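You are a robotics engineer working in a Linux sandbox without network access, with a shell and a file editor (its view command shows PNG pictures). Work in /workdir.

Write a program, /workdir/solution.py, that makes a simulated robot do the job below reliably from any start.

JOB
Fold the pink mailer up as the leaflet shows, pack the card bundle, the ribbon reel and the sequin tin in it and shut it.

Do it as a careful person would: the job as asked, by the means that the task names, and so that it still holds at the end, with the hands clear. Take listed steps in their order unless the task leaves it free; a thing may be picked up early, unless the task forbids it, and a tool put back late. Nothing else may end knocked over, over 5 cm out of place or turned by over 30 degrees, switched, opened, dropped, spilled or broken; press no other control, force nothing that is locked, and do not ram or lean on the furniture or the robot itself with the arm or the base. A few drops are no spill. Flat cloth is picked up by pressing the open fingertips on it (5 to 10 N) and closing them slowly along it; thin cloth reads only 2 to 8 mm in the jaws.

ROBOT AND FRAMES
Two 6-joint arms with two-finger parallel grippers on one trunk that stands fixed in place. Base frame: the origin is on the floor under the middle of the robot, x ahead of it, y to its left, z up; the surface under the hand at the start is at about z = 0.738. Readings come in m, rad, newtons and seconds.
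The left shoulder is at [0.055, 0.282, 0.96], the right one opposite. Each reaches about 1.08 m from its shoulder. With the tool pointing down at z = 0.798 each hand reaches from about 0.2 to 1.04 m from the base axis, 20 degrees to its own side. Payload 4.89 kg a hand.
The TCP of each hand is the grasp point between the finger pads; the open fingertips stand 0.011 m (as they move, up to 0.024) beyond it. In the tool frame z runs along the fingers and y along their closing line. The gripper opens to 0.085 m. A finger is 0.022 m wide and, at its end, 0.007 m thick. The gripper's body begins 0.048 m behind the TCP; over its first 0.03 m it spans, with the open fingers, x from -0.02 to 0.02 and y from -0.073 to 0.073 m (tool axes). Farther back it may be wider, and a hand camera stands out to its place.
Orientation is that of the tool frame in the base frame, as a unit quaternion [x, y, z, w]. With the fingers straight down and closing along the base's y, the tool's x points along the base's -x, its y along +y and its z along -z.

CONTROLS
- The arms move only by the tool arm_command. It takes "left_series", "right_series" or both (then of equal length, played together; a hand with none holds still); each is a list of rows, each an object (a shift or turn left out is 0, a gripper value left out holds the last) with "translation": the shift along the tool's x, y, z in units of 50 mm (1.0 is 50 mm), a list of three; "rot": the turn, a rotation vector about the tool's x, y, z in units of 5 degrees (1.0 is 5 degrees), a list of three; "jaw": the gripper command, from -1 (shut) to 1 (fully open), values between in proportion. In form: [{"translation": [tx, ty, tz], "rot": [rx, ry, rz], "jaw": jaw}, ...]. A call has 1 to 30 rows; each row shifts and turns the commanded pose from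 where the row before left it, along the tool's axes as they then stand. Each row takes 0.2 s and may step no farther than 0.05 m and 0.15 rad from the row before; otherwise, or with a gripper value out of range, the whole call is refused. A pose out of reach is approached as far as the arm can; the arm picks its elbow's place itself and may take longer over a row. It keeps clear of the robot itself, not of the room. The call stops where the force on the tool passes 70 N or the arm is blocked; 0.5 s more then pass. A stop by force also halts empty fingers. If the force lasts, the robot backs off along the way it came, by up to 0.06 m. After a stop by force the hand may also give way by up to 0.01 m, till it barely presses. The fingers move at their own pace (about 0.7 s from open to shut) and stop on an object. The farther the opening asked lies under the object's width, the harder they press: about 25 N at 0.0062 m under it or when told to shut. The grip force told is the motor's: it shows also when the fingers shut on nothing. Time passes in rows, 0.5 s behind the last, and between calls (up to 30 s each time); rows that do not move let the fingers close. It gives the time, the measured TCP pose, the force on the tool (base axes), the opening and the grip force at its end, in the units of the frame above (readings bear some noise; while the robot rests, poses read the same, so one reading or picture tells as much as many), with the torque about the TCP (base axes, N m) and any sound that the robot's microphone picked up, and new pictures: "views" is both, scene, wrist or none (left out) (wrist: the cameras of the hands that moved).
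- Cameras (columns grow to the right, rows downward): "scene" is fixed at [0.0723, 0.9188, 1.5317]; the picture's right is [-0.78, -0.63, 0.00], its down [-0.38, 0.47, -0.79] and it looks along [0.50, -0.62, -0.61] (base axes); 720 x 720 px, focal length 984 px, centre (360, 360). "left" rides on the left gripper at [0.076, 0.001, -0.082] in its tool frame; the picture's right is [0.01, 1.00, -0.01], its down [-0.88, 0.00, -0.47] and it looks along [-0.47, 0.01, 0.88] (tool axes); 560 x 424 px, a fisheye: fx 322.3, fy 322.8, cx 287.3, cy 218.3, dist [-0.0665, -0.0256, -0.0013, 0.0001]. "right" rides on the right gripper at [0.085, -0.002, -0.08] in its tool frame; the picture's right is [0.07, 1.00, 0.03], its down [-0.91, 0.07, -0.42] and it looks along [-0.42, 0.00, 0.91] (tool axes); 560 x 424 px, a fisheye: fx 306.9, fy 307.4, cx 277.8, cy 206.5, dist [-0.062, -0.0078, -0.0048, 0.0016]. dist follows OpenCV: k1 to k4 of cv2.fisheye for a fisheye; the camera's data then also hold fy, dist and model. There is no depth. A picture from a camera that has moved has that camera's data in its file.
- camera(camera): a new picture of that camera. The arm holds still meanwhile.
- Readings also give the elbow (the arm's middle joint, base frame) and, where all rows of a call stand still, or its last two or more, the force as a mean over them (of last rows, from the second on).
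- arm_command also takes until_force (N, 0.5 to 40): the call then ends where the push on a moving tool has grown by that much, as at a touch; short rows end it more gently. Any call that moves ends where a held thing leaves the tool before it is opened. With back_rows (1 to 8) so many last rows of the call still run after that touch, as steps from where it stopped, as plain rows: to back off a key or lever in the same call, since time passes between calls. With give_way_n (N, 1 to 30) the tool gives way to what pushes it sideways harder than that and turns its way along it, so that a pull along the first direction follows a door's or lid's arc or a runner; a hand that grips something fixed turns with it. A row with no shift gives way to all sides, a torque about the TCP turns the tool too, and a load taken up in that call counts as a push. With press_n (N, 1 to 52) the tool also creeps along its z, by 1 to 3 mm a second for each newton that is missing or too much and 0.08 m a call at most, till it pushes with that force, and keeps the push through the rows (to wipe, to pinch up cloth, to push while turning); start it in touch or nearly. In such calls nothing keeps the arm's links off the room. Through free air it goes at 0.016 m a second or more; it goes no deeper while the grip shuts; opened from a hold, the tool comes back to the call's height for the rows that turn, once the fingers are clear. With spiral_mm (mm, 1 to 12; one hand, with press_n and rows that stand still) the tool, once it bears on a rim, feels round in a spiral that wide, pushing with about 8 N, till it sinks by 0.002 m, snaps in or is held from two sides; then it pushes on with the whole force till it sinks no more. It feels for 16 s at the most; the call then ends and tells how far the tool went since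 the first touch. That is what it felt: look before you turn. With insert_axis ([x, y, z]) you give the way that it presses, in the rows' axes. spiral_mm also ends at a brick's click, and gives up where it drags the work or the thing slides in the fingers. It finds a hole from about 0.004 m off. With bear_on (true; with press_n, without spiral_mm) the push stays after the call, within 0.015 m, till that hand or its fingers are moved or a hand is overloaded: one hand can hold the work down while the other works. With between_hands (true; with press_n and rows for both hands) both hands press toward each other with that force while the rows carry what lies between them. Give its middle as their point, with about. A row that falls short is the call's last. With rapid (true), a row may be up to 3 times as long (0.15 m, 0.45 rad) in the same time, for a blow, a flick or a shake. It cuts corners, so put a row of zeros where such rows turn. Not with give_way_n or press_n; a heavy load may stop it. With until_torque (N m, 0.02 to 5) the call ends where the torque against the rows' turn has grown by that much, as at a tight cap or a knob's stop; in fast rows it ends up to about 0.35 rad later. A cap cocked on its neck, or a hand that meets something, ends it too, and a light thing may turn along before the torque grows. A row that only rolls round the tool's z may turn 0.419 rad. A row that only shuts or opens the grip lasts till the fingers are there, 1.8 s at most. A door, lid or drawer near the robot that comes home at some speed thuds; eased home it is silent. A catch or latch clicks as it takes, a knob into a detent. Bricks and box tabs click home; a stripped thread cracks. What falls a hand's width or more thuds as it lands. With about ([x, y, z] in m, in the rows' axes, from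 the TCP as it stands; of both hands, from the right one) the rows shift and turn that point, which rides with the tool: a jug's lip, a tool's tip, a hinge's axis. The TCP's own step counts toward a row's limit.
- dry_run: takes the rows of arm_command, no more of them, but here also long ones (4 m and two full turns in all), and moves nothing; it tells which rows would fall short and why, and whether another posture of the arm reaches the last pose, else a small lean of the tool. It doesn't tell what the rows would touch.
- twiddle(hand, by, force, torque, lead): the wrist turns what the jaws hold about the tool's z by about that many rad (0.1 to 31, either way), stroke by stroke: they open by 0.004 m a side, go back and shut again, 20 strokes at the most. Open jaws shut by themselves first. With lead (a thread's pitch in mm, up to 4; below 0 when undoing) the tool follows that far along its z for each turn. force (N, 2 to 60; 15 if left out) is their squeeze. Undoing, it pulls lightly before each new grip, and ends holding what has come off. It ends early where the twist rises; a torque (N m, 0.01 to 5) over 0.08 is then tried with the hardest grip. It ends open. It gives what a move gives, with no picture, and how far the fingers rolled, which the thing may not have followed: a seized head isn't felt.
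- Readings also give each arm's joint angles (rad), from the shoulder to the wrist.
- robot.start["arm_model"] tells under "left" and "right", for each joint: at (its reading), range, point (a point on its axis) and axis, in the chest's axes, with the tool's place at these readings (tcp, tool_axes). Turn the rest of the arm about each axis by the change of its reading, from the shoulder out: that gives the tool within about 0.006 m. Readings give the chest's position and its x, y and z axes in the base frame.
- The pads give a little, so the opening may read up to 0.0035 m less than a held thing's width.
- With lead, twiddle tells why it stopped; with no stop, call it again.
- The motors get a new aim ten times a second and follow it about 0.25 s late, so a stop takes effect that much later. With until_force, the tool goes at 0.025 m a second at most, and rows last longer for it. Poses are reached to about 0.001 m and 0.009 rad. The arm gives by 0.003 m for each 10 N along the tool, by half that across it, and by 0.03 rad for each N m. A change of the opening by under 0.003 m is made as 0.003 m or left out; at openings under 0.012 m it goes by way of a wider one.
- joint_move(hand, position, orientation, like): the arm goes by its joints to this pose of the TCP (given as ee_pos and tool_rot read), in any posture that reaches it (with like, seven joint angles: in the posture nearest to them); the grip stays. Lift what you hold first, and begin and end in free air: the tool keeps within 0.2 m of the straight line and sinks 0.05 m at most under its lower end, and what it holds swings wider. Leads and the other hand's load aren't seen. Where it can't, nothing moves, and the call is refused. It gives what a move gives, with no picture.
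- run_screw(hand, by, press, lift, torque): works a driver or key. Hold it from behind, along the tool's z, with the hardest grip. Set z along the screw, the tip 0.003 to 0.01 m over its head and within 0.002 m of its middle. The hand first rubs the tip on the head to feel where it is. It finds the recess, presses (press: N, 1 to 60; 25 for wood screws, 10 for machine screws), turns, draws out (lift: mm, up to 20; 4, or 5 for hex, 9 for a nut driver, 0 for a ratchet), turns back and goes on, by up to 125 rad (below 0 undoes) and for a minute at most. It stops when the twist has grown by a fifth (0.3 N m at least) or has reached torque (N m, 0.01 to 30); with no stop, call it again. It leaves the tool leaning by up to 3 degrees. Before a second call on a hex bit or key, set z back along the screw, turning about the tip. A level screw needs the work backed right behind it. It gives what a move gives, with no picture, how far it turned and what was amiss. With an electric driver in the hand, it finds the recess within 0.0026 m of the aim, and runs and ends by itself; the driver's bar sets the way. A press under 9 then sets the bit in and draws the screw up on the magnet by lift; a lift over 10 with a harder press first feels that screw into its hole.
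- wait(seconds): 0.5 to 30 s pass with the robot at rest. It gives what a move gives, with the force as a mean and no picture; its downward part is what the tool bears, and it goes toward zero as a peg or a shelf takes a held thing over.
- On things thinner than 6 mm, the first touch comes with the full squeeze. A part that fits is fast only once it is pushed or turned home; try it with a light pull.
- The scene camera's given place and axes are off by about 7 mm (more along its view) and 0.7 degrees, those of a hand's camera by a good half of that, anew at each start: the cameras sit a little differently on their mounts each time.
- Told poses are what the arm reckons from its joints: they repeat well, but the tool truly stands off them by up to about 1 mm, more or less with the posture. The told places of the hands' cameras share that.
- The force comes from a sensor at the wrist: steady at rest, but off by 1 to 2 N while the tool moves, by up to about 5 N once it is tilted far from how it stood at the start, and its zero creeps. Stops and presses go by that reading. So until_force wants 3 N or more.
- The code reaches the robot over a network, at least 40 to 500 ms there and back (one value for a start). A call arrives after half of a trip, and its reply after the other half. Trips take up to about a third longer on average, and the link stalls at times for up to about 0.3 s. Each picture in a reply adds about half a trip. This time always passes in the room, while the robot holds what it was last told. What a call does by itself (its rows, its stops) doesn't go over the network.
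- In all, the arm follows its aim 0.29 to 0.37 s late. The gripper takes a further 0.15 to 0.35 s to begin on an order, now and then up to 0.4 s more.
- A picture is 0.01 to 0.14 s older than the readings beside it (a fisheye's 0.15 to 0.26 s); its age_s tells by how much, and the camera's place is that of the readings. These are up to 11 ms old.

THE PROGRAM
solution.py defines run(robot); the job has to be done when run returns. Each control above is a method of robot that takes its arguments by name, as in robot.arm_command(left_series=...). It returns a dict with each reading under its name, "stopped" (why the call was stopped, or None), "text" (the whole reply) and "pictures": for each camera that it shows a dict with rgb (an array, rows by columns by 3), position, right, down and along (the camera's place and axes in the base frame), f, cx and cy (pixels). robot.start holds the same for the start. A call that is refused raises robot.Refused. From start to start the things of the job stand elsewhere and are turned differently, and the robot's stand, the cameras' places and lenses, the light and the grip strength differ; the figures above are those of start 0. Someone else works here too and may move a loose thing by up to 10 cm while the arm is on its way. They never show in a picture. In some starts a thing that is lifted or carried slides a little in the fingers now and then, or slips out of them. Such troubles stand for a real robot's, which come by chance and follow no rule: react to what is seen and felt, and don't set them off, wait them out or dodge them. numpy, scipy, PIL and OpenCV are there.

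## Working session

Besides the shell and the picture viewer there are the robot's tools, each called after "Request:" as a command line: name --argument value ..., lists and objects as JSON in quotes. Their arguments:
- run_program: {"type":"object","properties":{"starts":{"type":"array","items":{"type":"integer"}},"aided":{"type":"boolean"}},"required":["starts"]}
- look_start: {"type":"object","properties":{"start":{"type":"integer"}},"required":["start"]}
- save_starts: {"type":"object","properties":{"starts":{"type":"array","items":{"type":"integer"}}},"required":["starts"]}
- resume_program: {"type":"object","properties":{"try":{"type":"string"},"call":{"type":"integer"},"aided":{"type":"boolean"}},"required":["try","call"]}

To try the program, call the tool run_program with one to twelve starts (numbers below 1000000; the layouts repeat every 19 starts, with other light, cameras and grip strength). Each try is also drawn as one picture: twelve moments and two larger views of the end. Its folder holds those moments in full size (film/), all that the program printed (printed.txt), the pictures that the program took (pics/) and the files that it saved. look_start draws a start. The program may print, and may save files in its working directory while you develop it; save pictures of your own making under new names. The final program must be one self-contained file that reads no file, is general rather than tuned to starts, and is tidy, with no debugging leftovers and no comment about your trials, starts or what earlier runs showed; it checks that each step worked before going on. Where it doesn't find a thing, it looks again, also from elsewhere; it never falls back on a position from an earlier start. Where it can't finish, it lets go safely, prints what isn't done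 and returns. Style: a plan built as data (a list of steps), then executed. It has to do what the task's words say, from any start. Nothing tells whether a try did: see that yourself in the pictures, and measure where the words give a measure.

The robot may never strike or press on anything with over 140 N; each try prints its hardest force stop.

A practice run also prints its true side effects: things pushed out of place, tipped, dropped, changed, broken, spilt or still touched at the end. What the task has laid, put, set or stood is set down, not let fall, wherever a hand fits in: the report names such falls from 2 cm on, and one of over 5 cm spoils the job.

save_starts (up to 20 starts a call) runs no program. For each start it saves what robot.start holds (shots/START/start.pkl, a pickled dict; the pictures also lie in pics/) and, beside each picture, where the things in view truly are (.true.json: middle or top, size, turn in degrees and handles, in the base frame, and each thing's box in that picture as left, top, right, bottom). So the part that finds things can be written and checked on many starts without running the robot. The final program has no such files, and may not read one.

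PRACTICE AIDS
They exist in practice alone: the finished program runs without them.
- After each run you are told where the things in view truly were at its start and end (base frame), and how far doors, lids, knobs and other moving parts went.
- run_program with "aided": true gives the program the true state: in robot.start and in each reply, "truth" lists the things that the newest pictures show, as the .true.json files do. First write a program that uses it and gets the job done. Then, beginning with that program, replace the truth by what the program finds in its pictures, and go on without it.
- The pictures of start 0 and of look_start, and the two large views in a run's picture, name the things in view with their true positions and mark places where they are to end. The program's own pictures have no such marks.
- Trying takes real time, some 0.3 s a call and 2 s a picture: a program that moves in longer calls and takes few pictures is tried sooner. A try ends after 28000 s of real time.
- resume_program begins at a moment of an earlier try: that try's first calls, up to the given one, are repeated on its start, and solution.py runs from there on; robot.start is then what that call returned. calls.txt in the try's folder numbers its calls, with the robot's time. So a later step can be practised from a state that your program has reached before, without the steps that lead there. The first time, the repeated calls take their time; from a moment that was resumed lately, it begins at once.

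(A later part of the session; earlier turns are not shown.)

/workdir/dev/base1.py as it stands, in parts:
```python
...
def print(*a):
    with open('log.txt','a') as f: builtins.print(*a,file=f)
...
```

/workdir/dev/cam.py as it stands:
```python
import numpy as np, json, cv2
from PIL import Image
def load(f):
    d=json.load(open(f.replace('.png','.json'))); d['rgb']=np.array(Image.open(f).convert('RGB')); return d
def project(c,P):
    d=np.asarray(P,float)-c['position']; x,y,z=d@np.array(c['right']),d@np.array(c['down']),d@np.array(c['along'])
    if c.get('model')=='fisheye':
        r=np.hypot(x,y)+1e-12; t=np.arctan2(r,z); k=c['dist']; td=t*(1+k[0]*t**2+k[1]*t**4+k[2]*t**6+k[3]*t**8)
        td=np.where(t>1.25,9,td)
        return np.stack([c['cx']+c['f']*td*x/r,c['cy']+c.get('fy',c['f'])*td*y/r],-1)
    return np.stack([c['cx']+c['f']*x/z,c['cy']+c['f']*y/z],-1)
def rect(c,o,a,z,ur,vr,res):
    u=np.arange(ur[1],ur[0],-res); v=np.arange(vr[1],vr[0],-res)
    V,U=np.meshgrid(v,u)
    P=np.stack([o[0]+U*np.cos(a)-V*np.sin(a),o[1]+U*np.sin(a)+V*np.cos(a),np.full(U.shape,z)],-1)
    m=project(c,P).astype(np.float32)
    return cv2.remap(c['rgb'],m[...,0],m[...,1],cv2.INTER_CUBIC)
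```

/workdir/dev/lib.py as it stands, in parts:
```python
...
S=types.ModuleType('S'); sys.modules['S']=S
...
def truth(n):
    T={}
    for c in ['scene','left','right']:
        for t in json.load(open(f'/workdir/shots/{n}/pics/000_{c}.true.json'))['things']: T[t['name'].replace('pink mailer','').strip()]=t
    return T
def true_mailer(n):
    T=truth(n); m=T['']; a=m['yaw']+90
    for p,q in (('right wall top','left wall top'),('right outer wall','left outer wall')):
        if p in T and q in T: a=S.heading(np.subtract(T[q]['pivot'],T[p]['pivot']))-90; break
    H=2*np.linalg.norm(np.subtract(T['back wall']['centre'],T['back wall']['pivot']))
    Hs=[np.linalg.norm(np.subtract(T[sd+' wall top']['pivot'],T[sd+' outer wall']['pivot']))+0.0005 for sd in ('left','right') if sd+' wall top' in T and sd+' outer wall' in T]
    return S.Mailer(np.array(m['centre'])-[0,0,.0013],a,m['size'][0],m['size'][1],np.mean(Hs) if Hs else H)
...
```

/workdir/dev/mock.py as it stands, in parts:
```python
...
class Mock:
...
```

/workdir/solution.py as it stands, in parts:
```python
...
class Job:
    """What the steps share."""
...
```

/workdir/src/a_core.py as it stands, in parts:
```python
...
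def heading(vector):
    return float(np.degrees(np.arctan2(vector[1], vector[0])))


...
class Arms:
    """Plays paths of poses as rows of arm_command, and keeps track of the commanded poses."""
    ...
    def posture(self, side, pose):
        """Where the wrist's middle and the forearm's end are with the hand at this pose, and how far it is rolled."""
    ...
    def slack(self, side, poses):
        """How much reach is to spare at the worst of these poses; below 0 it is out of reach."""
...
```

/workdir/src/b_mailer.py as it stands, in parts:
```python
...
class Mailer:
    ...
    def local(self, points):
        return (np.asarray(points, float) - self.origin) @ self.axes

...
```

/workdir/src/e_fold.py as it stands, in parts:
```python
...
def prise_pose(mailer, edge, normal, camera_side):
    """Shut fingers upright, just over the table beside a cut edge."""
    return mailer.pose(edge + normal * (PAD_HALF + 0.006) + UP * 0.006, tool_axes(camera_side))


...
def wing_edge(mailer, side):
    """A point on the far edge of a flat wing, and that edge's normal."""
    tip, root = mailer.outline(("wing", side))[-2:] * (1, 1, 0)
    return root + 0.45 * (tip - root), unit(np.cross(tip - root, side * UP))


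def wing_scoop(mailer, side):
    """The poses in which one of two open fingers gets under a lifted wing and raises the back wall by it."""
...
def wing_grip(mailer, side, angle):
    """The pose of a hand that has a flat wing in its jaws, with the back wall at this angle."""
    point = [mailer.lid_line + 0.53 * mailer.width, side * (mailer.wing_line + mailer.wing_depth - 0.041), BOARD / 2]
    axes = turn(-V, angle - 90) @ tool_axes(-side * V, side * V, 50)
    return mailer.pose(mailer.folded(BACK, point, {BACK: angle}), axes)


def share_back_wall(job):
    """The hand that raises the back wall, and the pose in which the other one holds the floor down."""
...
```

```bash
cd /workdir && cat dev/build.py dev/hooks.py dev/lib.py dev/l dev/p dev/m.py
```

```text
#!/usr/bin/env python3
"""build.py final | build.py 'steps' [run call]"""
import sys,glob,os
os.chdir('/workdir')
src=''.join(open(f).read() for f in sorted(glob.glob('src/*.py')))
if sys.argv[1]!='final':
    state,n0=None,0
    if len(sys.argv)>2:
        n0=int(sys.argv[3]); state=open(glob.glob(f'runs/{sys.argv[2]}*/**/state_{n0}.txt',recursive=True)[0]).read()
    src+=open('dev/hooks.py').read()+(open('dev/extra.py').read() if os.path.exists('dev/extra.py') else '')+f"\ndef run(robot):\n    return dev_run(robot,[{sys.argv[1]}],{state!r},{n0})\n"
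compile(src,'solution.py','exec'); open('solution.py','w').write(src)


# ===== development hooks =====
import builtins, time as _time, pickle as _pickle, base64 as _b64, traceback as _tb, sys as _sys
def log(*a):
    with open('log.txt','a') as f: builtins.print(*a,file=f)
class Spy:
    def __init__(s,robot,n0):
        s.r=robot; s.start=robot.start; s.Refused=robot.Refused; s.n=n0; s.T={}; s.job=None; s.old={}; s.note(robot.start); s.verbose=True
    def note(s,r):
        new={t['name'].replace('pink mailer','').strip():t for t in r.get('truth',[])}
        s.T.update(new)
        if s.job and s.job.mailer:
            for w,sg in (('back',1),('front',-1)):
                ax=[s.job.mailer.axes.T@new[k]['axis'] for k in ('left '+w+' ear','right '+w+' ear') if k in new]
                if w+' wall' not in new and ax and w+' wall' in s.T:
                    a=sum(x*np.sign(x[2]+1e-9) for x in ax); s.T[w+' wall']=dict(s.T[w+' wall'],now=float(np.degrees(np.arctan2(a[2],sg*a[0])))%180 if a[2]>.05 else 0)
    def joints(s,every=False):
        ab={'front wall':'F','back wall':'B','lid':'lid','tuck flap':'tuck'}
        for sd in ('left','right'):
            for k,v in (('front ear','fe'),('back ear','be'),('outer wall','o'),('wall top','t'),('inner wall','i'),('lid wing','w')): ab[sd+' '+k]=sd[0].upper()+v
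        out=[]
        for k,v in ab.items():
            if k in s.T and (abs(s.T[k]['now']-s.old.get(k,0))>=1.5 or every and abs(s.T[k]['now'])>1): out.append(f"{v}={s.T[k]['now']:.0f}"); s.old[k]=s.T[k]['now']
        if '' in s.T and s.job and s.job.mailer:
            m=s.T['']; M=s.job.mailer; d=M.local(m['centre'])*1000; st=np.array([*d,wrapped(m['yaw']+90-M.yaw),m['tilt']])
            if every or np.abs(st-s.old.get('',0)).max()>1.3: out.append(f"|box({d[0]:.0f},{d[1]:.0f},{d[2]:.0f}) y{st[3]:.0f} t{m['tilt']}"); s.old['']=st
        return ' '.join(out)
    def __getattr__(s,name):
        f=getattr(s.r,name)
        def call(**k):
            r=f(**k); s.n+=1; s.note(r)
            fr=_sys._getframe(1)
            while 'self' in fr.f_locals: fr=fr.f_back
            o=f"{s.n} {fr.f_code.co_name[:12]}:{fr.f_lineno-fr.f_code.co_firstlineno} "
            for sd,h in HAND.items():
                if (h+'_series' in k or name=='wait') and s.job and s.job.mailer:
                    A=s.job.mailer.axes; F=A.T@r[h+'_ft_force']; e=A.T@(r[h+'_ee_pos']-s.job.arms.aim[sd].at)*1000
                    o+=f"{h[0]}"+(f" F({F[0]:.0f},{F[1]:.0f},{F[2]:.0f})" if np.abs(F).max()>1.8 else '')+(f" e({e[0]:.0f},{e[1]:.0f},{e[2]:.0f})" if np.abs(e).max()>1.5 else '')+(f" o{r[h+'_opening']*1000:.1f}" if r[h+'_opening']>0.0002 else '')+"; "
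                elif s.job and s.job.mailer and name!='camera' and np.abs(r[h+'_ft_force']).max()>6:
                    A=s.job.mailer.axes; F=A.T@r[h+'_ft_force']; d=A.T@np.subtract(r[h+'_ee_pos'],s.job.arms.reply[h+'_ee_pos'])*1000
                    if np.abs(F-s.old.get(h,0)).max()>2.5 or np.abs(d).max()>1: o+=f"[{h[0]} F({F[0]:.0f},{F[1]:.0f},{F[2]:.0f})"+(f" d({d[0]:.0f},{d[1]:.0f},{d[2]:.0f})" if np.abs(d).max()>1 else '')+"] "; s.old[h]=F
            extra=[l for l in r['text'].split('\n') if l and not l.startswith(('time','left_','right_','chest','left joints','right joints')) and 'picture' not in l and 'camera' not in l]
            extra=['touch' if 'as much as was asked' in e else 'LEFT-TOOL' if 'left the tool' in e else e[:130] for e in extra]
            if s.verbose or [e for e in extra if e!='touch']: log(o+s.joints(),*extra)
            return r
        return call
def true_mailer(job,dims=None):
    T=job.arms.robot.T; m=T['']; a=m['yaw']+90
    for p,q,add in (('right outer wall','left outer wall',-90),):
        if p in T and q in T:
            b=heading(np.subtract(T[q]['pivot'],T[p]['pivot']))+add
            if abs(wrapped(b-a))<1: a+=wrapped(b-a)/2
    o=np.array(m['centre'])-[0,0,0.0013]
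    if job.mailer is None:
        H=2*np.linalg.norm(np.subtract(T['back wall']['centre'],T['back wall']['pivot']))
        for sd in ('left','right'):
            if sd+' wall top' in T and sd+' outer wall' in T: H=np.linalg.norm(np.subtract(T[sd+' wall top']['pivot'],T[sd+' outer wall']['pivot']))+0.0005
        job.mailer=Mailer(o,a,m['size'][0],m['size'][1],H)
    else: job.mailer.origin=o; job.mailer.yaw=a
def snap(job,*cams):
    for c in cams or ('scene',): job.arms.robot.camera(camera=c)
def dev_run(robot,steps,state=None,n0=0,verbose=True):
    spy=Spy(robot,n0); spy.verbose=verbose; job=Job(Arms(spy)); spy.job=job; t0=_time.time()
    if state:
        d=_pickle.loads(_b64.b64decode(state)); job.arms.aim={k:Pose(*v) for k,v in d.pop('aim').items()}
        spy.T={**d.pop('T'),**spy.T}
        for k,v in d.items(): setattr(job,k,thaw(v))
    for step in steps:
        log('==',step[0].__name__,step[1:],f"t={job.arms.reply['time']:.0f} real={_time.time()-t0:.0f} call={spy.n}",spy.joints(True))
        try: step[0](job,*step[1:])
        except Exception as e:
            log('FAILED',repr(e) if isinstance(e,Failed) else _tb.format_exc()); break
        d={k:freeze(v) for k,v in vars(job).items() if k!='arms'}; d['aim']={k:tuple(v) for k,v in job.arms.aim.items()}; d['T']=spy.T
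        open(f'state_{spy.n}.txt','w').write(_b64.b64encode(_pickle.dumps(d)).decode())
    log('== end',f"t={job.arms.reply['time']:.0f} real={_time.time()-t0:.0f} call={spy.n}",spy.joints(True))
    return job
def freeze(v):
    if hasattr(v,'__dataclass_fields__'): return ('@',type(v).__name__,{k:freeze(x) for k,x in vars(v).items()})
    if isinstance(v,dict): return {k:freeze(x) for k,x in v.items()}
    if isinstance(v,list): return [freeze(x) for x in v]
    return v
def thaw(v):
    if isinstance(v,tuple) and len(v)==3 and isinstance(v[0],str) and v[0]=='@': return globals()[v[1]](**{k:thaw(x) for k,x in v[2].items()})
    if isinstance(v,dict): return {k:thaw(x) for k,x in v.items()}
    if isinstance(v,list): return [thaw(x) for x in v]
    return v
import sys,glob,json,types,pickle,numpy as np,cv2
sys.path.insert(0,'/workdir/dev')
import cam
S=types.ModuleType('S'); sys.modules['S']=S
exec(compile(''.join(open(f).read() for f in sorted(glob.glob('/workdir/src/*.py'))),'src','exec'),S.__dict__)
def truth(n):
    T={}
    for c in ['scene','left','right']:
        for t in json.load(open(f'/workdir/shots/{n}/pics/000_{c}.true.json'))['things']: T[t['name'].replace('pink mailer','').strip()]=t
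    return T
def true_mailer(n):
    T=truth(n); m=T['']; a=m['yaw']+90
    for p,q in (('right wall top','left wall top'),('right outer wall','left outer wall')):
        if p in T and q in T: a=S.heading(np.subtract(T[q]['pivot'],T[p]['pivot']))-90; break
    H=2*np.linalg.norm(np.subtract(T['back wall']['centre'],T['back wall']['pivot']))
    Hs=[np.linalg.norm(np.subtract(T[sd+' wall top']['pivot'],T[sd+' outer wall']['pivot']))+0.0005 for sd in ('left','right') if sd+' wall top' in T and sd+' outer wall' in T]
    return S.Mailer(np.array(m['centre'])-[0,0,.0013],a,m['size'][0],m['size'][1],np.mean(Hs) if Hs else H)
def views(files,mounts=None):
    mounts=mounts if mounts is not None else {}
    return [S.View(cam.load(f),mounts.setdefault(f[:-4].split('_')[-1],np.zeros(6))) for f in files],mounts
def top(v,m,ur,vr,res,z=0.0025):
    Vv,Uu=np.meshgrid(np.arange(vr[1],vr[0],-res),np.arange(ur[1],ur[0],-res))
    p=v.pixels(m.world(np.stack([Uu,Vv,Uu*0+z],-1))).astype(np.float32)
    return cv2.remap(v.picture['rgb'],p[...,0],p[...,1],cv2.INTER_CUBIC)
def draw(v,m,k=2):
    im=cv2.resize(v.picture['rgb'],None,fx=k,fy=k,interpolation=cv2.INTER_CUBIC)
    for p in S.PANELS:
        o=m.world(m.folded(p,m.outline(p))); o=np.concatenate([np.linspace(a,b,8) for a,b in zip(o,np.roll(o,-1,0))])
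        cv2.polylines(im,[(((v.pixels(o)+.5)*k-.5)*8).astype(np.int32)],True,(0,0,255),1,cv2.LINE_AA,3)
    for q in S.match_edges(m,v,.004)[1]: cv2.circle(im,tuple(int(x) for x in (q+.5)*k),1,(0,255,0),-1)
    return im
def save(ims,cols=2):
    from PIL import Image
    h=max(i.shape[0] for i in ims); w=max(i.shape[1] for i in ims); ims=[np.pad(i,((0,h-i.shape[0]),(0,w-i.shape[1]),(0,0))) for i in ims]
    ims+=[ims[0]*0]*(-len(ims)%cols); Image.fromarray(np.vstack([np.hstack(ims[i:i+cols]) for i in range(0,len(ims),cols)])).save('/tmp/a.png')
def diff(f,m): return f"d={np.round(m.local(f.origin)*1000,1)} yaw={f.yaw-m.yaw:.2f} LWH={np.round(1000*np.array([f.length-m.length,f.width-m.width,f.height-m.height]),1)}"
#!/bin/bash
d=$(ls -d /workdir/runs/* | tail -1); echo $d; cat $(find $d -name log.txt)
#!/bin/bash
d=$(ls -d /workdir/runs/* | tail -1); /workdir/dev/m.py /tmp/a.png 3 ${2:-424} $(ls $d/pics/*.png | tail -${1:-3})
#!/usr/bin/env python3
# montage: m.py out cols height files...
import sys
from PIL import Image, ImageDraw
out,cols,h=sys.argv[1],int(sys.argv[2]),int(sys.argv[3]); ims=[]
for f in sys.argv[4:]:
    im=Image.open(f).convert('RGB'); im=im.resize((im.width*h//im.height,h),Image.LANCZOS); ImageDraw.Draw(im).text((3,3),f.split('/')[-1],fill=(255,255,0)); ims.append(im)
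rows=[ims[i:i+cols] for i in range(0,len(ims),cols)]
W=Image.new('RGB',(max(sum(i.width for i in r) for r in rows),h*len(rows)))
for j,r in enumerate(rows):
    x=0
    for im in r: W.paste(im,(x,j*h)); x+=im.width
W.save(out)
```

```bash
cd /workdir && cat dev/mock.py dev/body.py dev/plot.py
```

```text
#!/usr/bin/env python3
"""Offline kinematic check of solution.py (dev build): reach, joint limits, arm-arm and arm-table clearance. No contact physics."""
import os; os.environ['OPENBLAS_NUM_THREADS']='1'
import sys,pickle,json,numpy as np,importlib.util
from scipy.spatial.transform import Rotation as Rot
def rot(a,t):
    K=np.array([[0,-a[2],a[1]],[a[2],0,-a[0]],[-a[1],a[0],0]]); return np.eye(3)+np.sin(t)*K+(1-np.cos(t))*K@K
class Arm:
    def __init__(s,m,chest):
        k=[0,1,3,4,5,6]; s.q0=np.array(m['at'])[k]; s.q=s.q0.copy(); s.lim=np.array(m['range'])[k]; s.P=np.array(m['point'])[k]+chest
        s.A=np.array(m['axis'])[k]; s.A/=np.linalg.norm(s.A,axis=1)[:,None]; s.p0=np.array(m['tcp'])+chest; s.R0=Rot.from_matrix(np.array(m['tool_axes']).T).as_matrix(); s.p,s.R=s.p0,s.R0; s.o=0.085
    def fk(s,q):
        R=np.eye(3); t=np.zeros(3); P=[];A=[]
        for i in range(6):
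            P.append(R@s.P[i]+t); A.append(R@s.A[i]); Q=rot(s.A[i],q[i]-s.q0[i]); t=t+R@(s.P[i]-Q@s.P[i]); R=R@Q
        return R@s.p0+t,R@s.R0,np.array(P),np.array(A)
    def solve(s):
        for it in range(25):
            p,R,P,A=s.fk(s.q); e=np.r_[s.p-p,0.3*Rot.from_matrix(s.R@R.T).as_rotvec()]
            if np.abs(e).max()<2e-4: break
            J=np.vstack([np.cross(A,p-P).T,0.3*A.T]); s.q=np.clip(s.q+np.clip(np.linalg.solve(J.T@J+1e-4*np.eye(6),J.T@e),-.2,.2),s.lim[:,0],s.lim[:,1])
        S=[]
        def cap(a,b,r,n): S.extend([*(a+(b-a)*t),r] for t in np.linspace(0,1,n))
        off=(P[1]-P[0]); cap(P[0],P[1],.07,3); cap(P[0],P[0]-[0,0,.16],.075,2); cap(P[1],P[2]+off,.058,7); cap(P[2]+off,P[2],.06,3); cap(P[2],P[3],.045,8); cap(P[3]+(P[3]-P[4])*.15,P[4],.045,4); cap(P[4]+(P[4]-P[5])*.15,P[5],.045,3); cap(P[5]-R[:,2]*.015,p-R[:,2]*.1,.042,4)
        h=s.o/2
        for l in ([.085,0,-.085,.025],[-.045,0,-.115,.018],[0,.045,-.07,.022],[0,-.045,-.07,.022],[0,h+.015,-.035,.018],[0,-h-.015,-.035,.018],[0,h+.004,0,.011],[0,-h-.004,0,.011]): S.append([*(p+R@l[:3]),l[3]])
        s.S=np.array(S); return np.linalg.norm(e)
sys.path.insert(0,'/workdir/dev')
import lib,body
from lib import S
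class Mock:
    class Refused(Exception): pass
    def __init__(s,n,collide=False):
        s.start=pickle.load(open(f'/workdir/shots/{n}/start.pkl','rb')); s.T={**lib.truth(n+19),**lib.truth(n)}; s.collide=collide
        s.arm={h:Arm(s.start['arm_model'][h],np.array(s.start['chest position'])) for h in ('left','right')}; s.t=0; s.w={}; s.k=0; s.rec=[]
    def where(s):
        f=sys._getframe(); s.travel=False
        while f.f_back.f_code.co_name!='play': s.travel|=f.f_code.co_name=='travel'; f=f.f_back
        s.at=f'{s.step}:{f.f_lineno-f.f_code.co_firstlineno}'
    def worst(s,k,v):
        k=(s.step,k)
        if k not in s.w or v<s.w[k][0]: s.w[k]=(v,s.at)
    def reply(s,stopped=None,F=None):
        r={'stopped':stopped,'text':'click','time':s.t,'pictures':{}}; s.k+=1
        for h,a in s.arm.items():
            r[h+'_ee_pos']=a.p.copy(); r[h+'_tool_rot']=Rot.from_matrix(a.R).as_quat(); r[h+'_opening']=max(a.o+.01*(a.o>.03 and 'pack' in s.step),0.002); r[h+'_wrist_torque']=np.zeros(3)
            r[h+'_ft_force']=np.array([0,0,F]) if F else s.job.mailer.axes@[(3 if 'back' in s.step else -3)*(not s.travel),0,0]
        return r
    def wait(s,seconds): s.t+=seconds+.3; return s.reply()
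    def camera(s,camera): s.t+=.4; return s.reply()
    def arm_command(s,**k):
        ser={h:k[h+'_series'] for h in s.arm if h+'_series' in k}; n=len(next(iter(ser.values()))); s.where(); m=s.job.mailer
        if 'until_force' in k: n=max(1,n-6)
        for i in range(n):
            for h,rows in ser.items():
                a=s.arm[h]; r=rows[i]; d=np.array(r.get('translation',[0,0,0]))*.05; w=np.radians(5*np.array(r.get('rot',[0,0,0])))
                assert np.linalg.norm(d)<=.05 and np.linalg.norm(w)<=.15
                a.p=a.p+a.R@d; a.R=a.R@Rot.from_rotvec(w).as_matrix()
                if 'jaw' in r: a.o=(r['jaw']+1)*.0425
            for h,a in s.arm.items():
                if h in ser or not hasattr(a,'S'):
                    sd=1 if h=='left' else -1; s.rec.append((s.at,sd,m.local(a.p),m.axes.T@a.R))
                    s.worst('ik'+h[0],-a.solve()*1000); s.worst('lim'+h[0],np.degrees(np.minimum(a.q-a.lim[:,0],a.lim[:,1]-a.q).min())); s.worst('sing'+h[0],np.degrees(min(a.q[4],np.pi-a.q[4])))
                    s.worst('table'+h[0],((a.S[8:-4,2]-a.S[8:-4,3]).min()-m.origin[2])*1000); s.worst('slack'+h[0],1000*s.job.arms.slack(sd,[S.Pose(a.p,a.R)]))
                    s.worst('armcard'+h[0],1000*(m.distances(a.S[5:-12,:3])-a.S[5:-12,3]).min())
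                    for nm in ('mug','spray bottle','succulent','leaflet')+(() if 'pack' in s.step or s.packed else (S.BUNDLE,S.REEL,S.TIN,'gift board')):
                        if nm in s.T:
                            t=s.T[nm]; P=a.S if nm in('mug','spray bottle','succulent','leaflet') else np.c_[a.p+body.cloud(int(a.o*1000))[0]@a.R.T,np.zeros(len(body.cloud(int(a.o*1000))[0]))]
                            q=np.abs((P[:,:3]-t['centre'])@S.turn(S.UP,t['yaw']))-np.array(t['size'])/2
                            s.worst('thing'+nm[:4],1000*(np.linalg.norm(np.maximum(q,0),axis=1)-P[:,3]).min())
                    if s.collide:
                        for (part,panel),d in body.near(m,S.PANELS,a.p,a.R,a.o,None,.003).items():
                            if s.travel or part not in('pad',): s.worst(f'hit{s.at.split(":")[1]}{"T" if s.travel else "m"} {h[0]}.{part}-{body.pname(panel)}',d*1000)
            A,B=s.arm['left'].S,s.arm['right'].S
            s.worst('gap',(np.linalg.norm(A[:,None,:3]-B[None,:,:3],axis=2)-A[:,None,3]-B[None,:,3]).min()*1000)
        s.t+=n*.2+.8
        return s.reply('as much as was asked' if 'until_force' in k else None,k.get('press_n'))
TH={'ik':-1,'lim':8,'sing':20,'table':15,'gap':15,'slack':5,'armcard':12,'thing':15,'hit':3}
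def play(a,collide=False,only=None):
    a=[float(x) for x in str(a).split(',')]; n=int(a[0]); m=Mock(n,collide); job=m.job=S.Job(S.Arms(m),lib.true_mailer(n)); m.packed=False; out=''
    if a[1:]: job.mailer.origin[:2]=a[1:3]; job.mailer.yaw=a[3]
    for k in (S.BUNDLE,S.REEL,S.TIN): t=m.T[k]; job.gifts[k]=S.Gift(k,np.add(t['centre'],[0,0,t['size'][2]/2]),*t['size'][:2],t['yaw'] if k==S.BUNDLE else None)
    exec(open('/workdir/dev/mockpatch.py').read(),S.__dict__)
    for text,f,*args in S.PLAN:
        m.step=f.__name__.replace('raise_','').replace('_wall','').replace('fold_','')+''.join(str(x)[:2] for x in args); m.packed|='pack' in m.step
        try: f(job,*args)
        except S.Failed as e: out+=f' FAILED {m.step} {e}'; break
        if m.step==only: break
    last=None
    for (st,k),(v,at) in m.w.items():
        if v<next(t for p,t in TH.items() if k.startswith(p)):
            out+=(('\n   ' if collide else ' |')+st if st!=last else '')+f' {k}={v:.0f}'+('' if k[:3]=='hit' else '@'+at.split(':')[1]); last=st
    print(a,np.round(job.mailer.origin[:2],2),round(job.mailer.yaw),f't={m.t:.0f}',out,flush=True); return m
def one(a): play(a,'-c' in sys.argv,os.environ.get('ONLY'))
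if __name__=='__main__':
    multiprocessing.Pool(2).map(one,[a for a in sys.argv[1:] if a!='-c'] or range(19),1)
"""Point cloud of the gripper in the tool frame, and distances to the mailer's panels."""
import numpy as np, functools
def ring(poly,xs,step=.006):
    P=np.array(poly,float); out=[]
    for a,b in zip(P,np.roll(P,-1,0)):
        for t in np.arange(0,1,1/max(1,np.ceil(np.linalg.norm(b-a)/step))): out+=[[x,*(a+(b-a)*t)] for x in xs]
    return out
def bar(a,b,r):
    a,b=np.array(a),np.array(b); d=(b-a)/np.linalg.norm(b-a)*r; n=np.array([-d[1],d[0]]); return [a+n,b+n,b+.7*(n+d),b+d,b+.7*(d-n),b-n,a-n,a-d]
@functools.lru_cache(200)
def cloud(mm):
    h=mm/2000; jy=h+.0075; jz=.0609+np.sqrt(.0575**2-(jy-.0132)**2); tip=jz+.0445
    q=np.arctan2(.037,.044)-np.arctan2(jy-.0132,jz-.0609); c,s=np.cos(q),np.sin(q)
    D=(.0306+.0315*c+.0061*s,.0549+.0315*s-.0061*c); F=(jy+.018,jz-.0065)
    parts={'pad':ring([(h,tip),(h+.007,tip),(h+.010,tip-.02),(h+.014,tip-.037),(h,tip-.037)],(-.011,0,.011)),
     'heel':ring([(h+.002,tip-.04),(h+.015,tip-.04),(h+.030,tip-.046),(h+.032,tip-.052),(h+.026,tip-.058),(h+.003,tip-.05)],(-.0135,0,.0135))+ring(bar(F,D,.0065),(-.0135,0,.0135)),
     'link':ring(bar((.0132,.0609),(jy,jz),.006),(-.02,-.01,0,.01,.02))}
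    for k in parts: p=np.array(parts[k]); parts[k]=np.vstack([p,p*[1,-1,1]])
    A=np.linspace(0,2*np.pi,28,endpoint=False)
    parts['body']=np.array([[rx*np.cos(a),ry*np.sin(a),z] for z,rx,ry in ((.075,.008,.01),(.075,.02,.03),(.07,.03,.04),(.06,.0375,.0425),(.045,.0375,.0425),(.03,.0375,.04),(.01,.0375,.0375),(-.01,.0375,.0375),(-.04,.04,.04),(-.07,.04,.04)) for a in A])
    parts['plug']=np.array([[x,y,z] for x in (-.045,-.06) for y in (-.01,0,.01) for z in (.024,.012,0)])
    parts['cam']=np.array([[x,y,z] for x,z in ((.06,.055),(.075,.062),(.09,.064),(.105,.059),(.11,.04),(.1,.025),(.07,.02)) for y in (-.022,-.011,0,.011,.022)])
    names=np.concatenate([[k]*len(v) for k,v in parts.items()]); return np.vstack(list(parts.values()))-[0,0,.1385],names
def panel_dist(m,panel,local,folds=None):
    R,t=m.placing(panel,folds); p=(local-t)@R; C=m.outline(panel)[:,:2]; E=np.roll(C,-1,0)-C; N=np.stack([E[:,1],-E[:,0]],1); N/=np.linalg.norm(N,axis=1)[:,None]
    if ((C.mean(0)-C[0])@N[0])>0: N=-N
    out=(p[:,:2]@N.T-(C*N).sum(1)).max(1); dz=np.abs(p[:,2]-.00125)-.00125
    return np.where((out<0)&(dz<.002),out*(dz<0)+dz,np.hypot(np.maximum(out,0),np.maximum(dz,0)))
def near(m,panels,at,axes,opening,folds=None,limit=.006):
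    P,names=cloud(int(round(opening*1000))); L=m.local(at+P@axes.T); out={}
    for panel in panels:
        d=panel_dist(m,panel,L,folds)
        for k in set(names[d<limit]): out[(str(k),panel)]=d[names==k].min()
    return out
def pname(p): return 'floor' if p is None else {1:'L',-1:'R',0:''}[p[1]]+p[0].replace(' ','')
import sys; sys.path.insert(0,'/workdir/dev')
from lib import *
def mosaic(n,res=.004,xr=(0,1.3),yr=(-.8,.9)):
    m=true_mailer(n); vs,_=views([f'/workdir/shots/{k}/pics/000_{c}.png' for k in (n,n+19) for c in ('scene','left','right')])
    Y,X=np.meshgrid(np.arange(yr[1],yr[0],-res),np.arange(xr[1],xr[0],-res)); P=np.stack([X,Y,X*0+m.origin[2]],-1); im=np.zeros((*X.shape,3),np.uint8)
    for i in (3,0,4,5,1,2):
        v=vs[i]; p=v.pixels(P).astype(np.float32); ok=v.shows(p); im[ok]=cv2.remap(v.picture['rgb'],p[...,0],p[...,1],cv2.INTER_LINEAR)[ok]
    px=lambda q:np.int32(np.stack([(yr[1]-np.asarray(q)[...,1])/res,(xr[1]-np.asarray(q)[...,0])/res],-1))
    for p in S.PANELS: cv2.polylines(im,[px(m.world(m.outline(p)))],True,(255,0,0),1)
    for k,t in {**truth(n+19),**truth(n)}.items():
        if 'pivot' in t or k in('','inside'): continue
        c=np.array(t.get('centre',t.get('top'))); s=np.array(t['size'])/2; R=S.turn(S.UP,t['yaw'])
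        cv2.polylines(im,[px(c+np.array([[1,1,0],[1,-1,0],[-1,-1,0],[-1,1,0]])*s@R.T)],True,(0,255,0),1)
    for y in (.42,-.42): cv2.circle(im,tuple(int(x) for x in px([.06,y])),8,(0,128,255),-1)
    cv2.putText(im,f'{n} a={m.yaw:.0f}',(3,14),0,.5,(255,255,0),1)
    return im
if __name__=='__main__': save([mosaic(n) for n in range(19)],4)
```

View /workdir/start0/pics/000_scene.png

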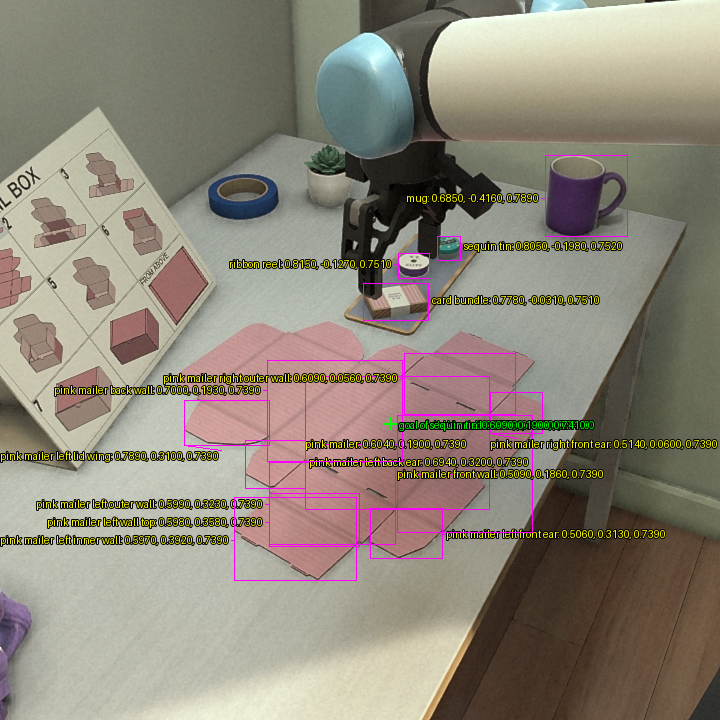

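```bash
cd /workdir && python3 dev/plot.py && python3 - <<'E'
import sys; sys.path.insert(0,'dev')
from lib import *
for n in range(19):
    m=true_mailer(n); T={**truth(n+19),**truth(n)}
    s=f"{n:2d} xy({m.origin[0]:.2f},{m.origin[1]:.2f}) yaw{m.yaw:4.0f} bear{S.heading(m.origin):3.0f} LWH {m.length*1e3:.0f} {m.width*1e3:.0f} {m.height*1e3:.0f} |"
    for k in (S.BUNDLE,S.REEL,S.TIN,'gift board','leaflet'):
        if k in T: l=m.local(T[k]['centre']); s+=f" {k[:4]}({l[0]:.2f},{l[1]:.2f})"
    print(s, [k for k in T if 'pivot' not in T[k] and k not in ('',S.BUNDLE,S.REEL,S.TIN,'inside','gift board','leaflet')])
E
```

```text
 0 xy(0.60,0.19) yaw   2 bear 17 LWH 203 128 63 | card(0.17,-0.23) ribb(0.20,-0.33) sequ(0.19,-0.40) ['mug']
 1 xy(0.64,0.17) yaw   2 bear 15 LWH 187 126 63 | card(0.29,-0.28) ribb(0.20,-0.34) sequ(0.12,-0.37) ['mug']
 2 xy(0.71,0.21) yaw   0 bear 17 LWH 193 123 75 | card(0.18,-0.38) ribb(0.10,-0.41) sequ(0.00,-0.45) gift(0.10,-0.43) []
 3 xy(0.54,0.06) yaw  29 bear  7 LWH 184 125 66 | card(-0.05,-0.31) ribb(-0.14,-0.25) sequ(-0.17,-0.18) ['succulent']
 4 xy(0.43,0.22) yaw  -1 bear 27 LWH 182 120 64 | card(0.13,-0.24) ribb(0.04,-0.37) sequ(0.06,-0.30) gift(0.08,-0.30) leaf(0.44,0.12) ['succulent']
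 5 xy(0.68,0.25) yaw  28 bear 20 LWH 200 120 74 | card(-0.14,-0.28) ribb(-0.17,-0.38) sequ(-0.17,-0.47) gift(-0.15,-0.36) ['spray bottle']
 6 xy(0.76,0.20) yaw  41 bear 15 LWH 198 124 76 | card(-0.26,-0.37) ribb(-0.20,-0.29) sequ(-0.15,-0.22) gift(-0.22,-0.32) []
 7 xy(0.57,0.38) yaw  11 bear 33 LWH 210 123 69 | card(0.16,-0.38) ribb(0.24,-0.35) sequ(0.31,-0.34) []
 8 xy(0.47,0.07) yaw  11 bear  8 LWH 194 116 73 | card(-0.03,-0.40) ribb(-0.12,-0.38) sequ(-0.20,-0.33) gift(-0.09,-0.38) ['succulent', 'mug']
 9 xy(0.52,0.18) yaw -33 bear 20 LWH 206 116 71 | card(0.34,-0.16) ribb(0.28,-0.22) sequ(0.24,-0.30) gift(0.31,-0.22) ['spray bottle', 'mug']
10 xy(0.44,0.12) yaw -49 bear 16 LWH 202 113 64 | card(0.38,-0.16) ribb(0.33,-0.24) sequ(0.26,-0.26) gift(0.33,-0.21) ['mug', 'masking tape']
11 xy(0.53,0.10) yaw -67 bear 11 LWH 209 129 72 | card(0.40,-0.08) ribb(0.37,-0.17) sequ(0.33,-0.22) gift(0.38,-0.15) ['succulent']
12 xy(0.57,0.20) yaw  13 bear 20 LWH 210 119 68 | card(0.11,-0.24) ribb(0.12,-0.35) sequ(0.14,-0.42) ['succulent']
13 xy(0.54,0.12) yaw  27 bear 13 LWH 197 118 73 | card(-0.20,-0.14) ribb(-0.21,-0.23) sequ(-0.22,-0.29) gift(-0.20,-0.21) leaf(0.48,0.06) []
14 xy(0.40,0.27) yaw  21 bear 34 LWH 188 125 69 | card(0.04,-0.37) ribb(0.12,-0.41) sequ(0.21,-0.41) gift(0.12,-0.38) ['spray bottle', 'succulent']
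15 xy(0.50,0.09) yaw   0 bear 11 LWH 202 124 71 | card(0.20,-0.25) ribb(0.08,-0.37) sequ(0.11,-0.30) gift(0.14,-0.30) ['spray bottle', 'mug']
16 xy(0.51,0.20) yaw  19 bear 22 LWH 190 117 69 | card(0.06,-0.29) ribb(0.09,-0.38) sequ(0.14,-0.43) gift(0.09,-0.36) []
17 xy(0.65,0.26) yaw -15 bear 21 LWH 211 128 71 | card(0.08,-0.36) ribb(0.16,-0.40) sequ(0.20,-0.46) gift(0.15,-0.40) ['succulent']
18 xy(0.51,0.07) yaw  31 bear  8 LWH 185 120 72 | card(-0.33,-0.29) ribb(-0.21,-0.29) sequ(-0.17,-0.35) gift(-0.24,-0.30) ['mug']
```

View /tmp/a.png

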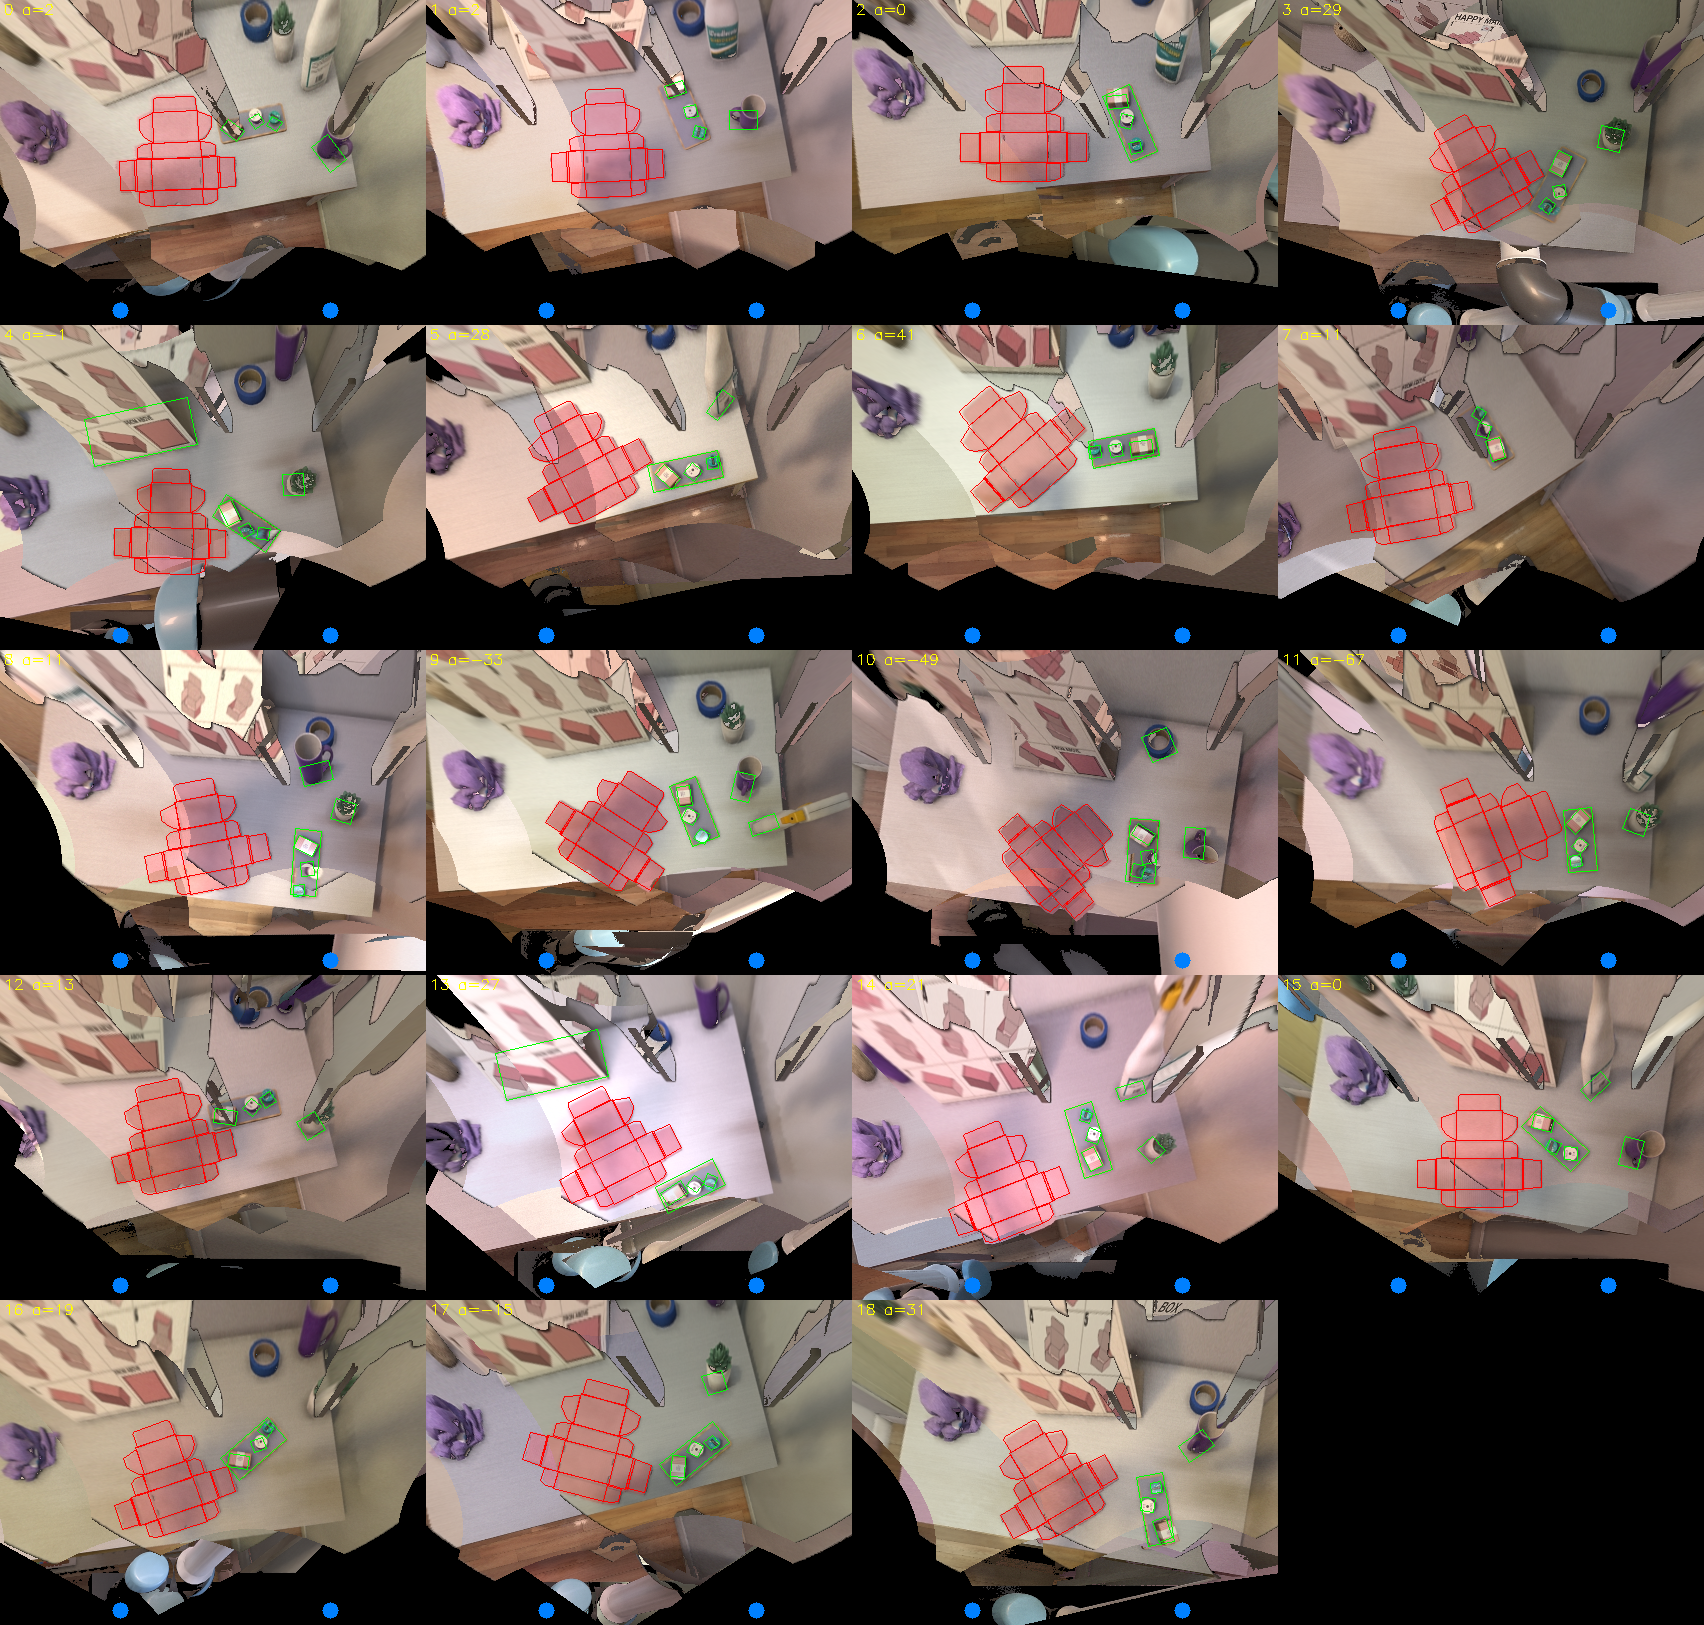

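```bash
cd /workdir && ONLY=back python3 dev/mock.py | sort -n -k1.2 && python3 - <<'E'
import sys; sys.path.insert(0,'dev')
import mock
from lib import *
for n in range(19):
    m=mock.Mock(n); job=S.Job(S.Arms(m),true_mailer(n)); M=job.mailer
    side,hold=S.share_back_wall(job); o=f"{n} side {side} "
    for sd in (1,-1):
        e,nn=S.wing_edge(M,sd); P=[S.prise_pose(M,e,nn,-nn),S.prise_pose(M,e,nn,nn),S.wing_scoop(M,sd)[0],S.wing_scoop(M,sd)[-1],S.wing_grip(M,sd,90),S.wing_grip(M,sd,137)]
        o+=f" | {sd}: "+' '.join(f"{job.arms.slack(sd,[p])*1000:4.0f}/{job.arms.posture(sd,p)[2]:4.0f}" for p in P)
    print(o)
print(job.arms.base)
E
```

```text
[0.0] [0.6  0.19] 2 t=49 
[1.0] [0.64 0.17] 2 t=50 
[2.0] [0.71 0.21] 0 t=50  |back slackl=-0@7
[3.0] [0.54 0.06] 29 t=49  |back slackr=3@7
[4.0] [0.43 0.22] -1 t=50  |back thingcard=13@10 thinggift=8@10
[5.0] [0.68 0.25] 28 t=52  |back gap=12@4
[6.0] [0.76 0.2 ] 41 t=51 
[7.0] [0.57 0.38] 11 t=50 
[8.0] [0.47 0.07] 11 t=49 
[9.0] [0.52 0.18] 5 t=67 
[10.0] [0.44 0.12] 1 t=67 
[11.0] [0.53 0.1 ] -4 t=68 
[12.0] [0.57 0.2 ] 13 t=49  |back liml=7@15 slackl=-36@15
[13.0] [0.54 0.12] 27 t=49  |back ikr=-130@7 limr=0@7 tabler=-23@7 slackr=-26@7
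[14.0] [0.4  0.27] 21 t=50  |back slackr=-3@7
[15.0] [0.5  0.09] 0 t=50  |back thingcard=4@10 thinggift=7@10
[16.0] [0.51 0.2 ] 19 t=50  |back ikr=-63@7 limr=0@7 slackr=-17@7
[17.0] [0.65 0.26] -15 t=50  |back gap=6@4
[18.0] [0.51 0.07] 31 t=49 
0 side 1  | 1:  118/  22   36/-158  209/  61  296/  64  299/  63   61/  42 | -1:  -29/ -44  -29/ 136  148/-102  181/-110  181/-110  193/-106
1 side 1  | 1:   83/  23   39/-157  182/  65  269/  68  273/  67  100/  54 | -1:  -51/ -42  -51/ 138  122/-101  186/-108  187/-108  197/-104
2 side 1  | 1:    3/  14    3/-166   77/  61  172/  62  179/  61  180/  43 | -1: -130/ -39 -130/ 141   49/-105  121/-112  130/-112  191/-106
3 side -1  | 1:  260/  50  119/-130  138/ 103   84/ 117   78/ 117    4/ 117 | -1:    7/ -17    7/ 163   81/ -60  172/ -62  176/ -61  190/ -44
4 side -1  | 1:  300/  15   16/-165  241/  48  161/  48  160/  47  -66/ -16 | -1:  112/ -52  112/ 128  160/-117  129/-127  129/-127  150/-118
5 side 1  | 1:  128/  31   64/-149  262/  83  242/  89  235/  89   39/  89 | -1: -215/ -19 -215/ 161 -115/ -73  -24/ -76  -17/ -75  203/ -73
6 side 1  | 1:  100/  46  100/-134  181/ 110  149/ 120  149/ 120  121/ 115 | -1: -286/  -5 -286/ 175 -255/ -55 -155/ -55 -148/ -54   89/ -36
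7 side 1  | 1:  170/  10   -0/-170  214/  48  300/  48  302/  47   69/   1 | -1: -150/ -43 -150/ 137   34/-109   97/-116  104/-116  184/-109
8 side -1  | 1:  262/  32   66/-148  180/  77  105/  85  100/  84  -97/  79 | -1:  121/ -28   53/ 152  263/ -78  260/ -83  255/ -83   49/ -81
9 side 1  | 1:  139/  -6  -12/ 174  110/  36  195/  34  197/  34  224/ -18 | -1:  219/ -71  182/ 109   70/-147   36/-158   35/-158   93/-139
10 side 1  | 1:  181/  -9   -3/ 171  134/  32  214/  30  213/  29  229/ -23 | -1:  212/ -86  212/  94   16/-164  -20/-177  -21/-177   25/-162
11 side -1  | 1:   53/ -20   31/ 160  -52/  25   32/  22   34/  21  165/ -29 | -1:  194/ -98  194/  82  -28/-179    0/ 170    3/ 169  -25/ 178
12 side 1  | 1:  192/  24   41/-156  297/  66  214/  70  210/  69  -36/  50 | -1:  -45/ -33  -45/ 147  107/ -90  185/ -95  190/ -95  226/ -95
13 side -1  | 1:  262/  39   87/-141  155/  88   86/ 100   80/  99  -50/ 103 | -1:  -23/ -17  -23/ 163   69/ -66  160/ -69  165/ -68  208/ -59
14 side -1  | 1:  220/  20   31/-160  126/  48   61/  47   60/  45  -98/ -52 | -1:    1/ -38    1/ 142  172/ -95  204/-102  204/-102  186/-101
15 side -1  | 1:  189/  24   43/-156  299/  66  213/  70  208/  69  -46/  48 | -1:  115/ -38   85/ 142  231/ -93  205/-102  206/-101   77/-101
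16 side -1  | 1:  276/  27   51/-153  194/  67  118/  72  115/  71 -155/  40 | -1:  -13/ -30  -13/ 150  133/ -85  211/ -91  216/ -90  202/ -90
17 side 1  | 1:   32/   3  -22/-177   39/  44  131/  43  136/  42  250/   0 | -1:  -29/ -57  -29/ 123  124/-129   98/-137   97/-138  144/-122
18 side -1  | 1:  294/  47  111/-133   98/ 100   45/ 115   39/ 115  -28/ 118 | -1:   19/ -14   11/ 166   90/ -60  181/ -61  187/ -60  173/ -41
{1: array([0.0599, 0.4199, 0.96  ]), -1: array([ 0.0599, -0.4201,  0.96  ])}
```

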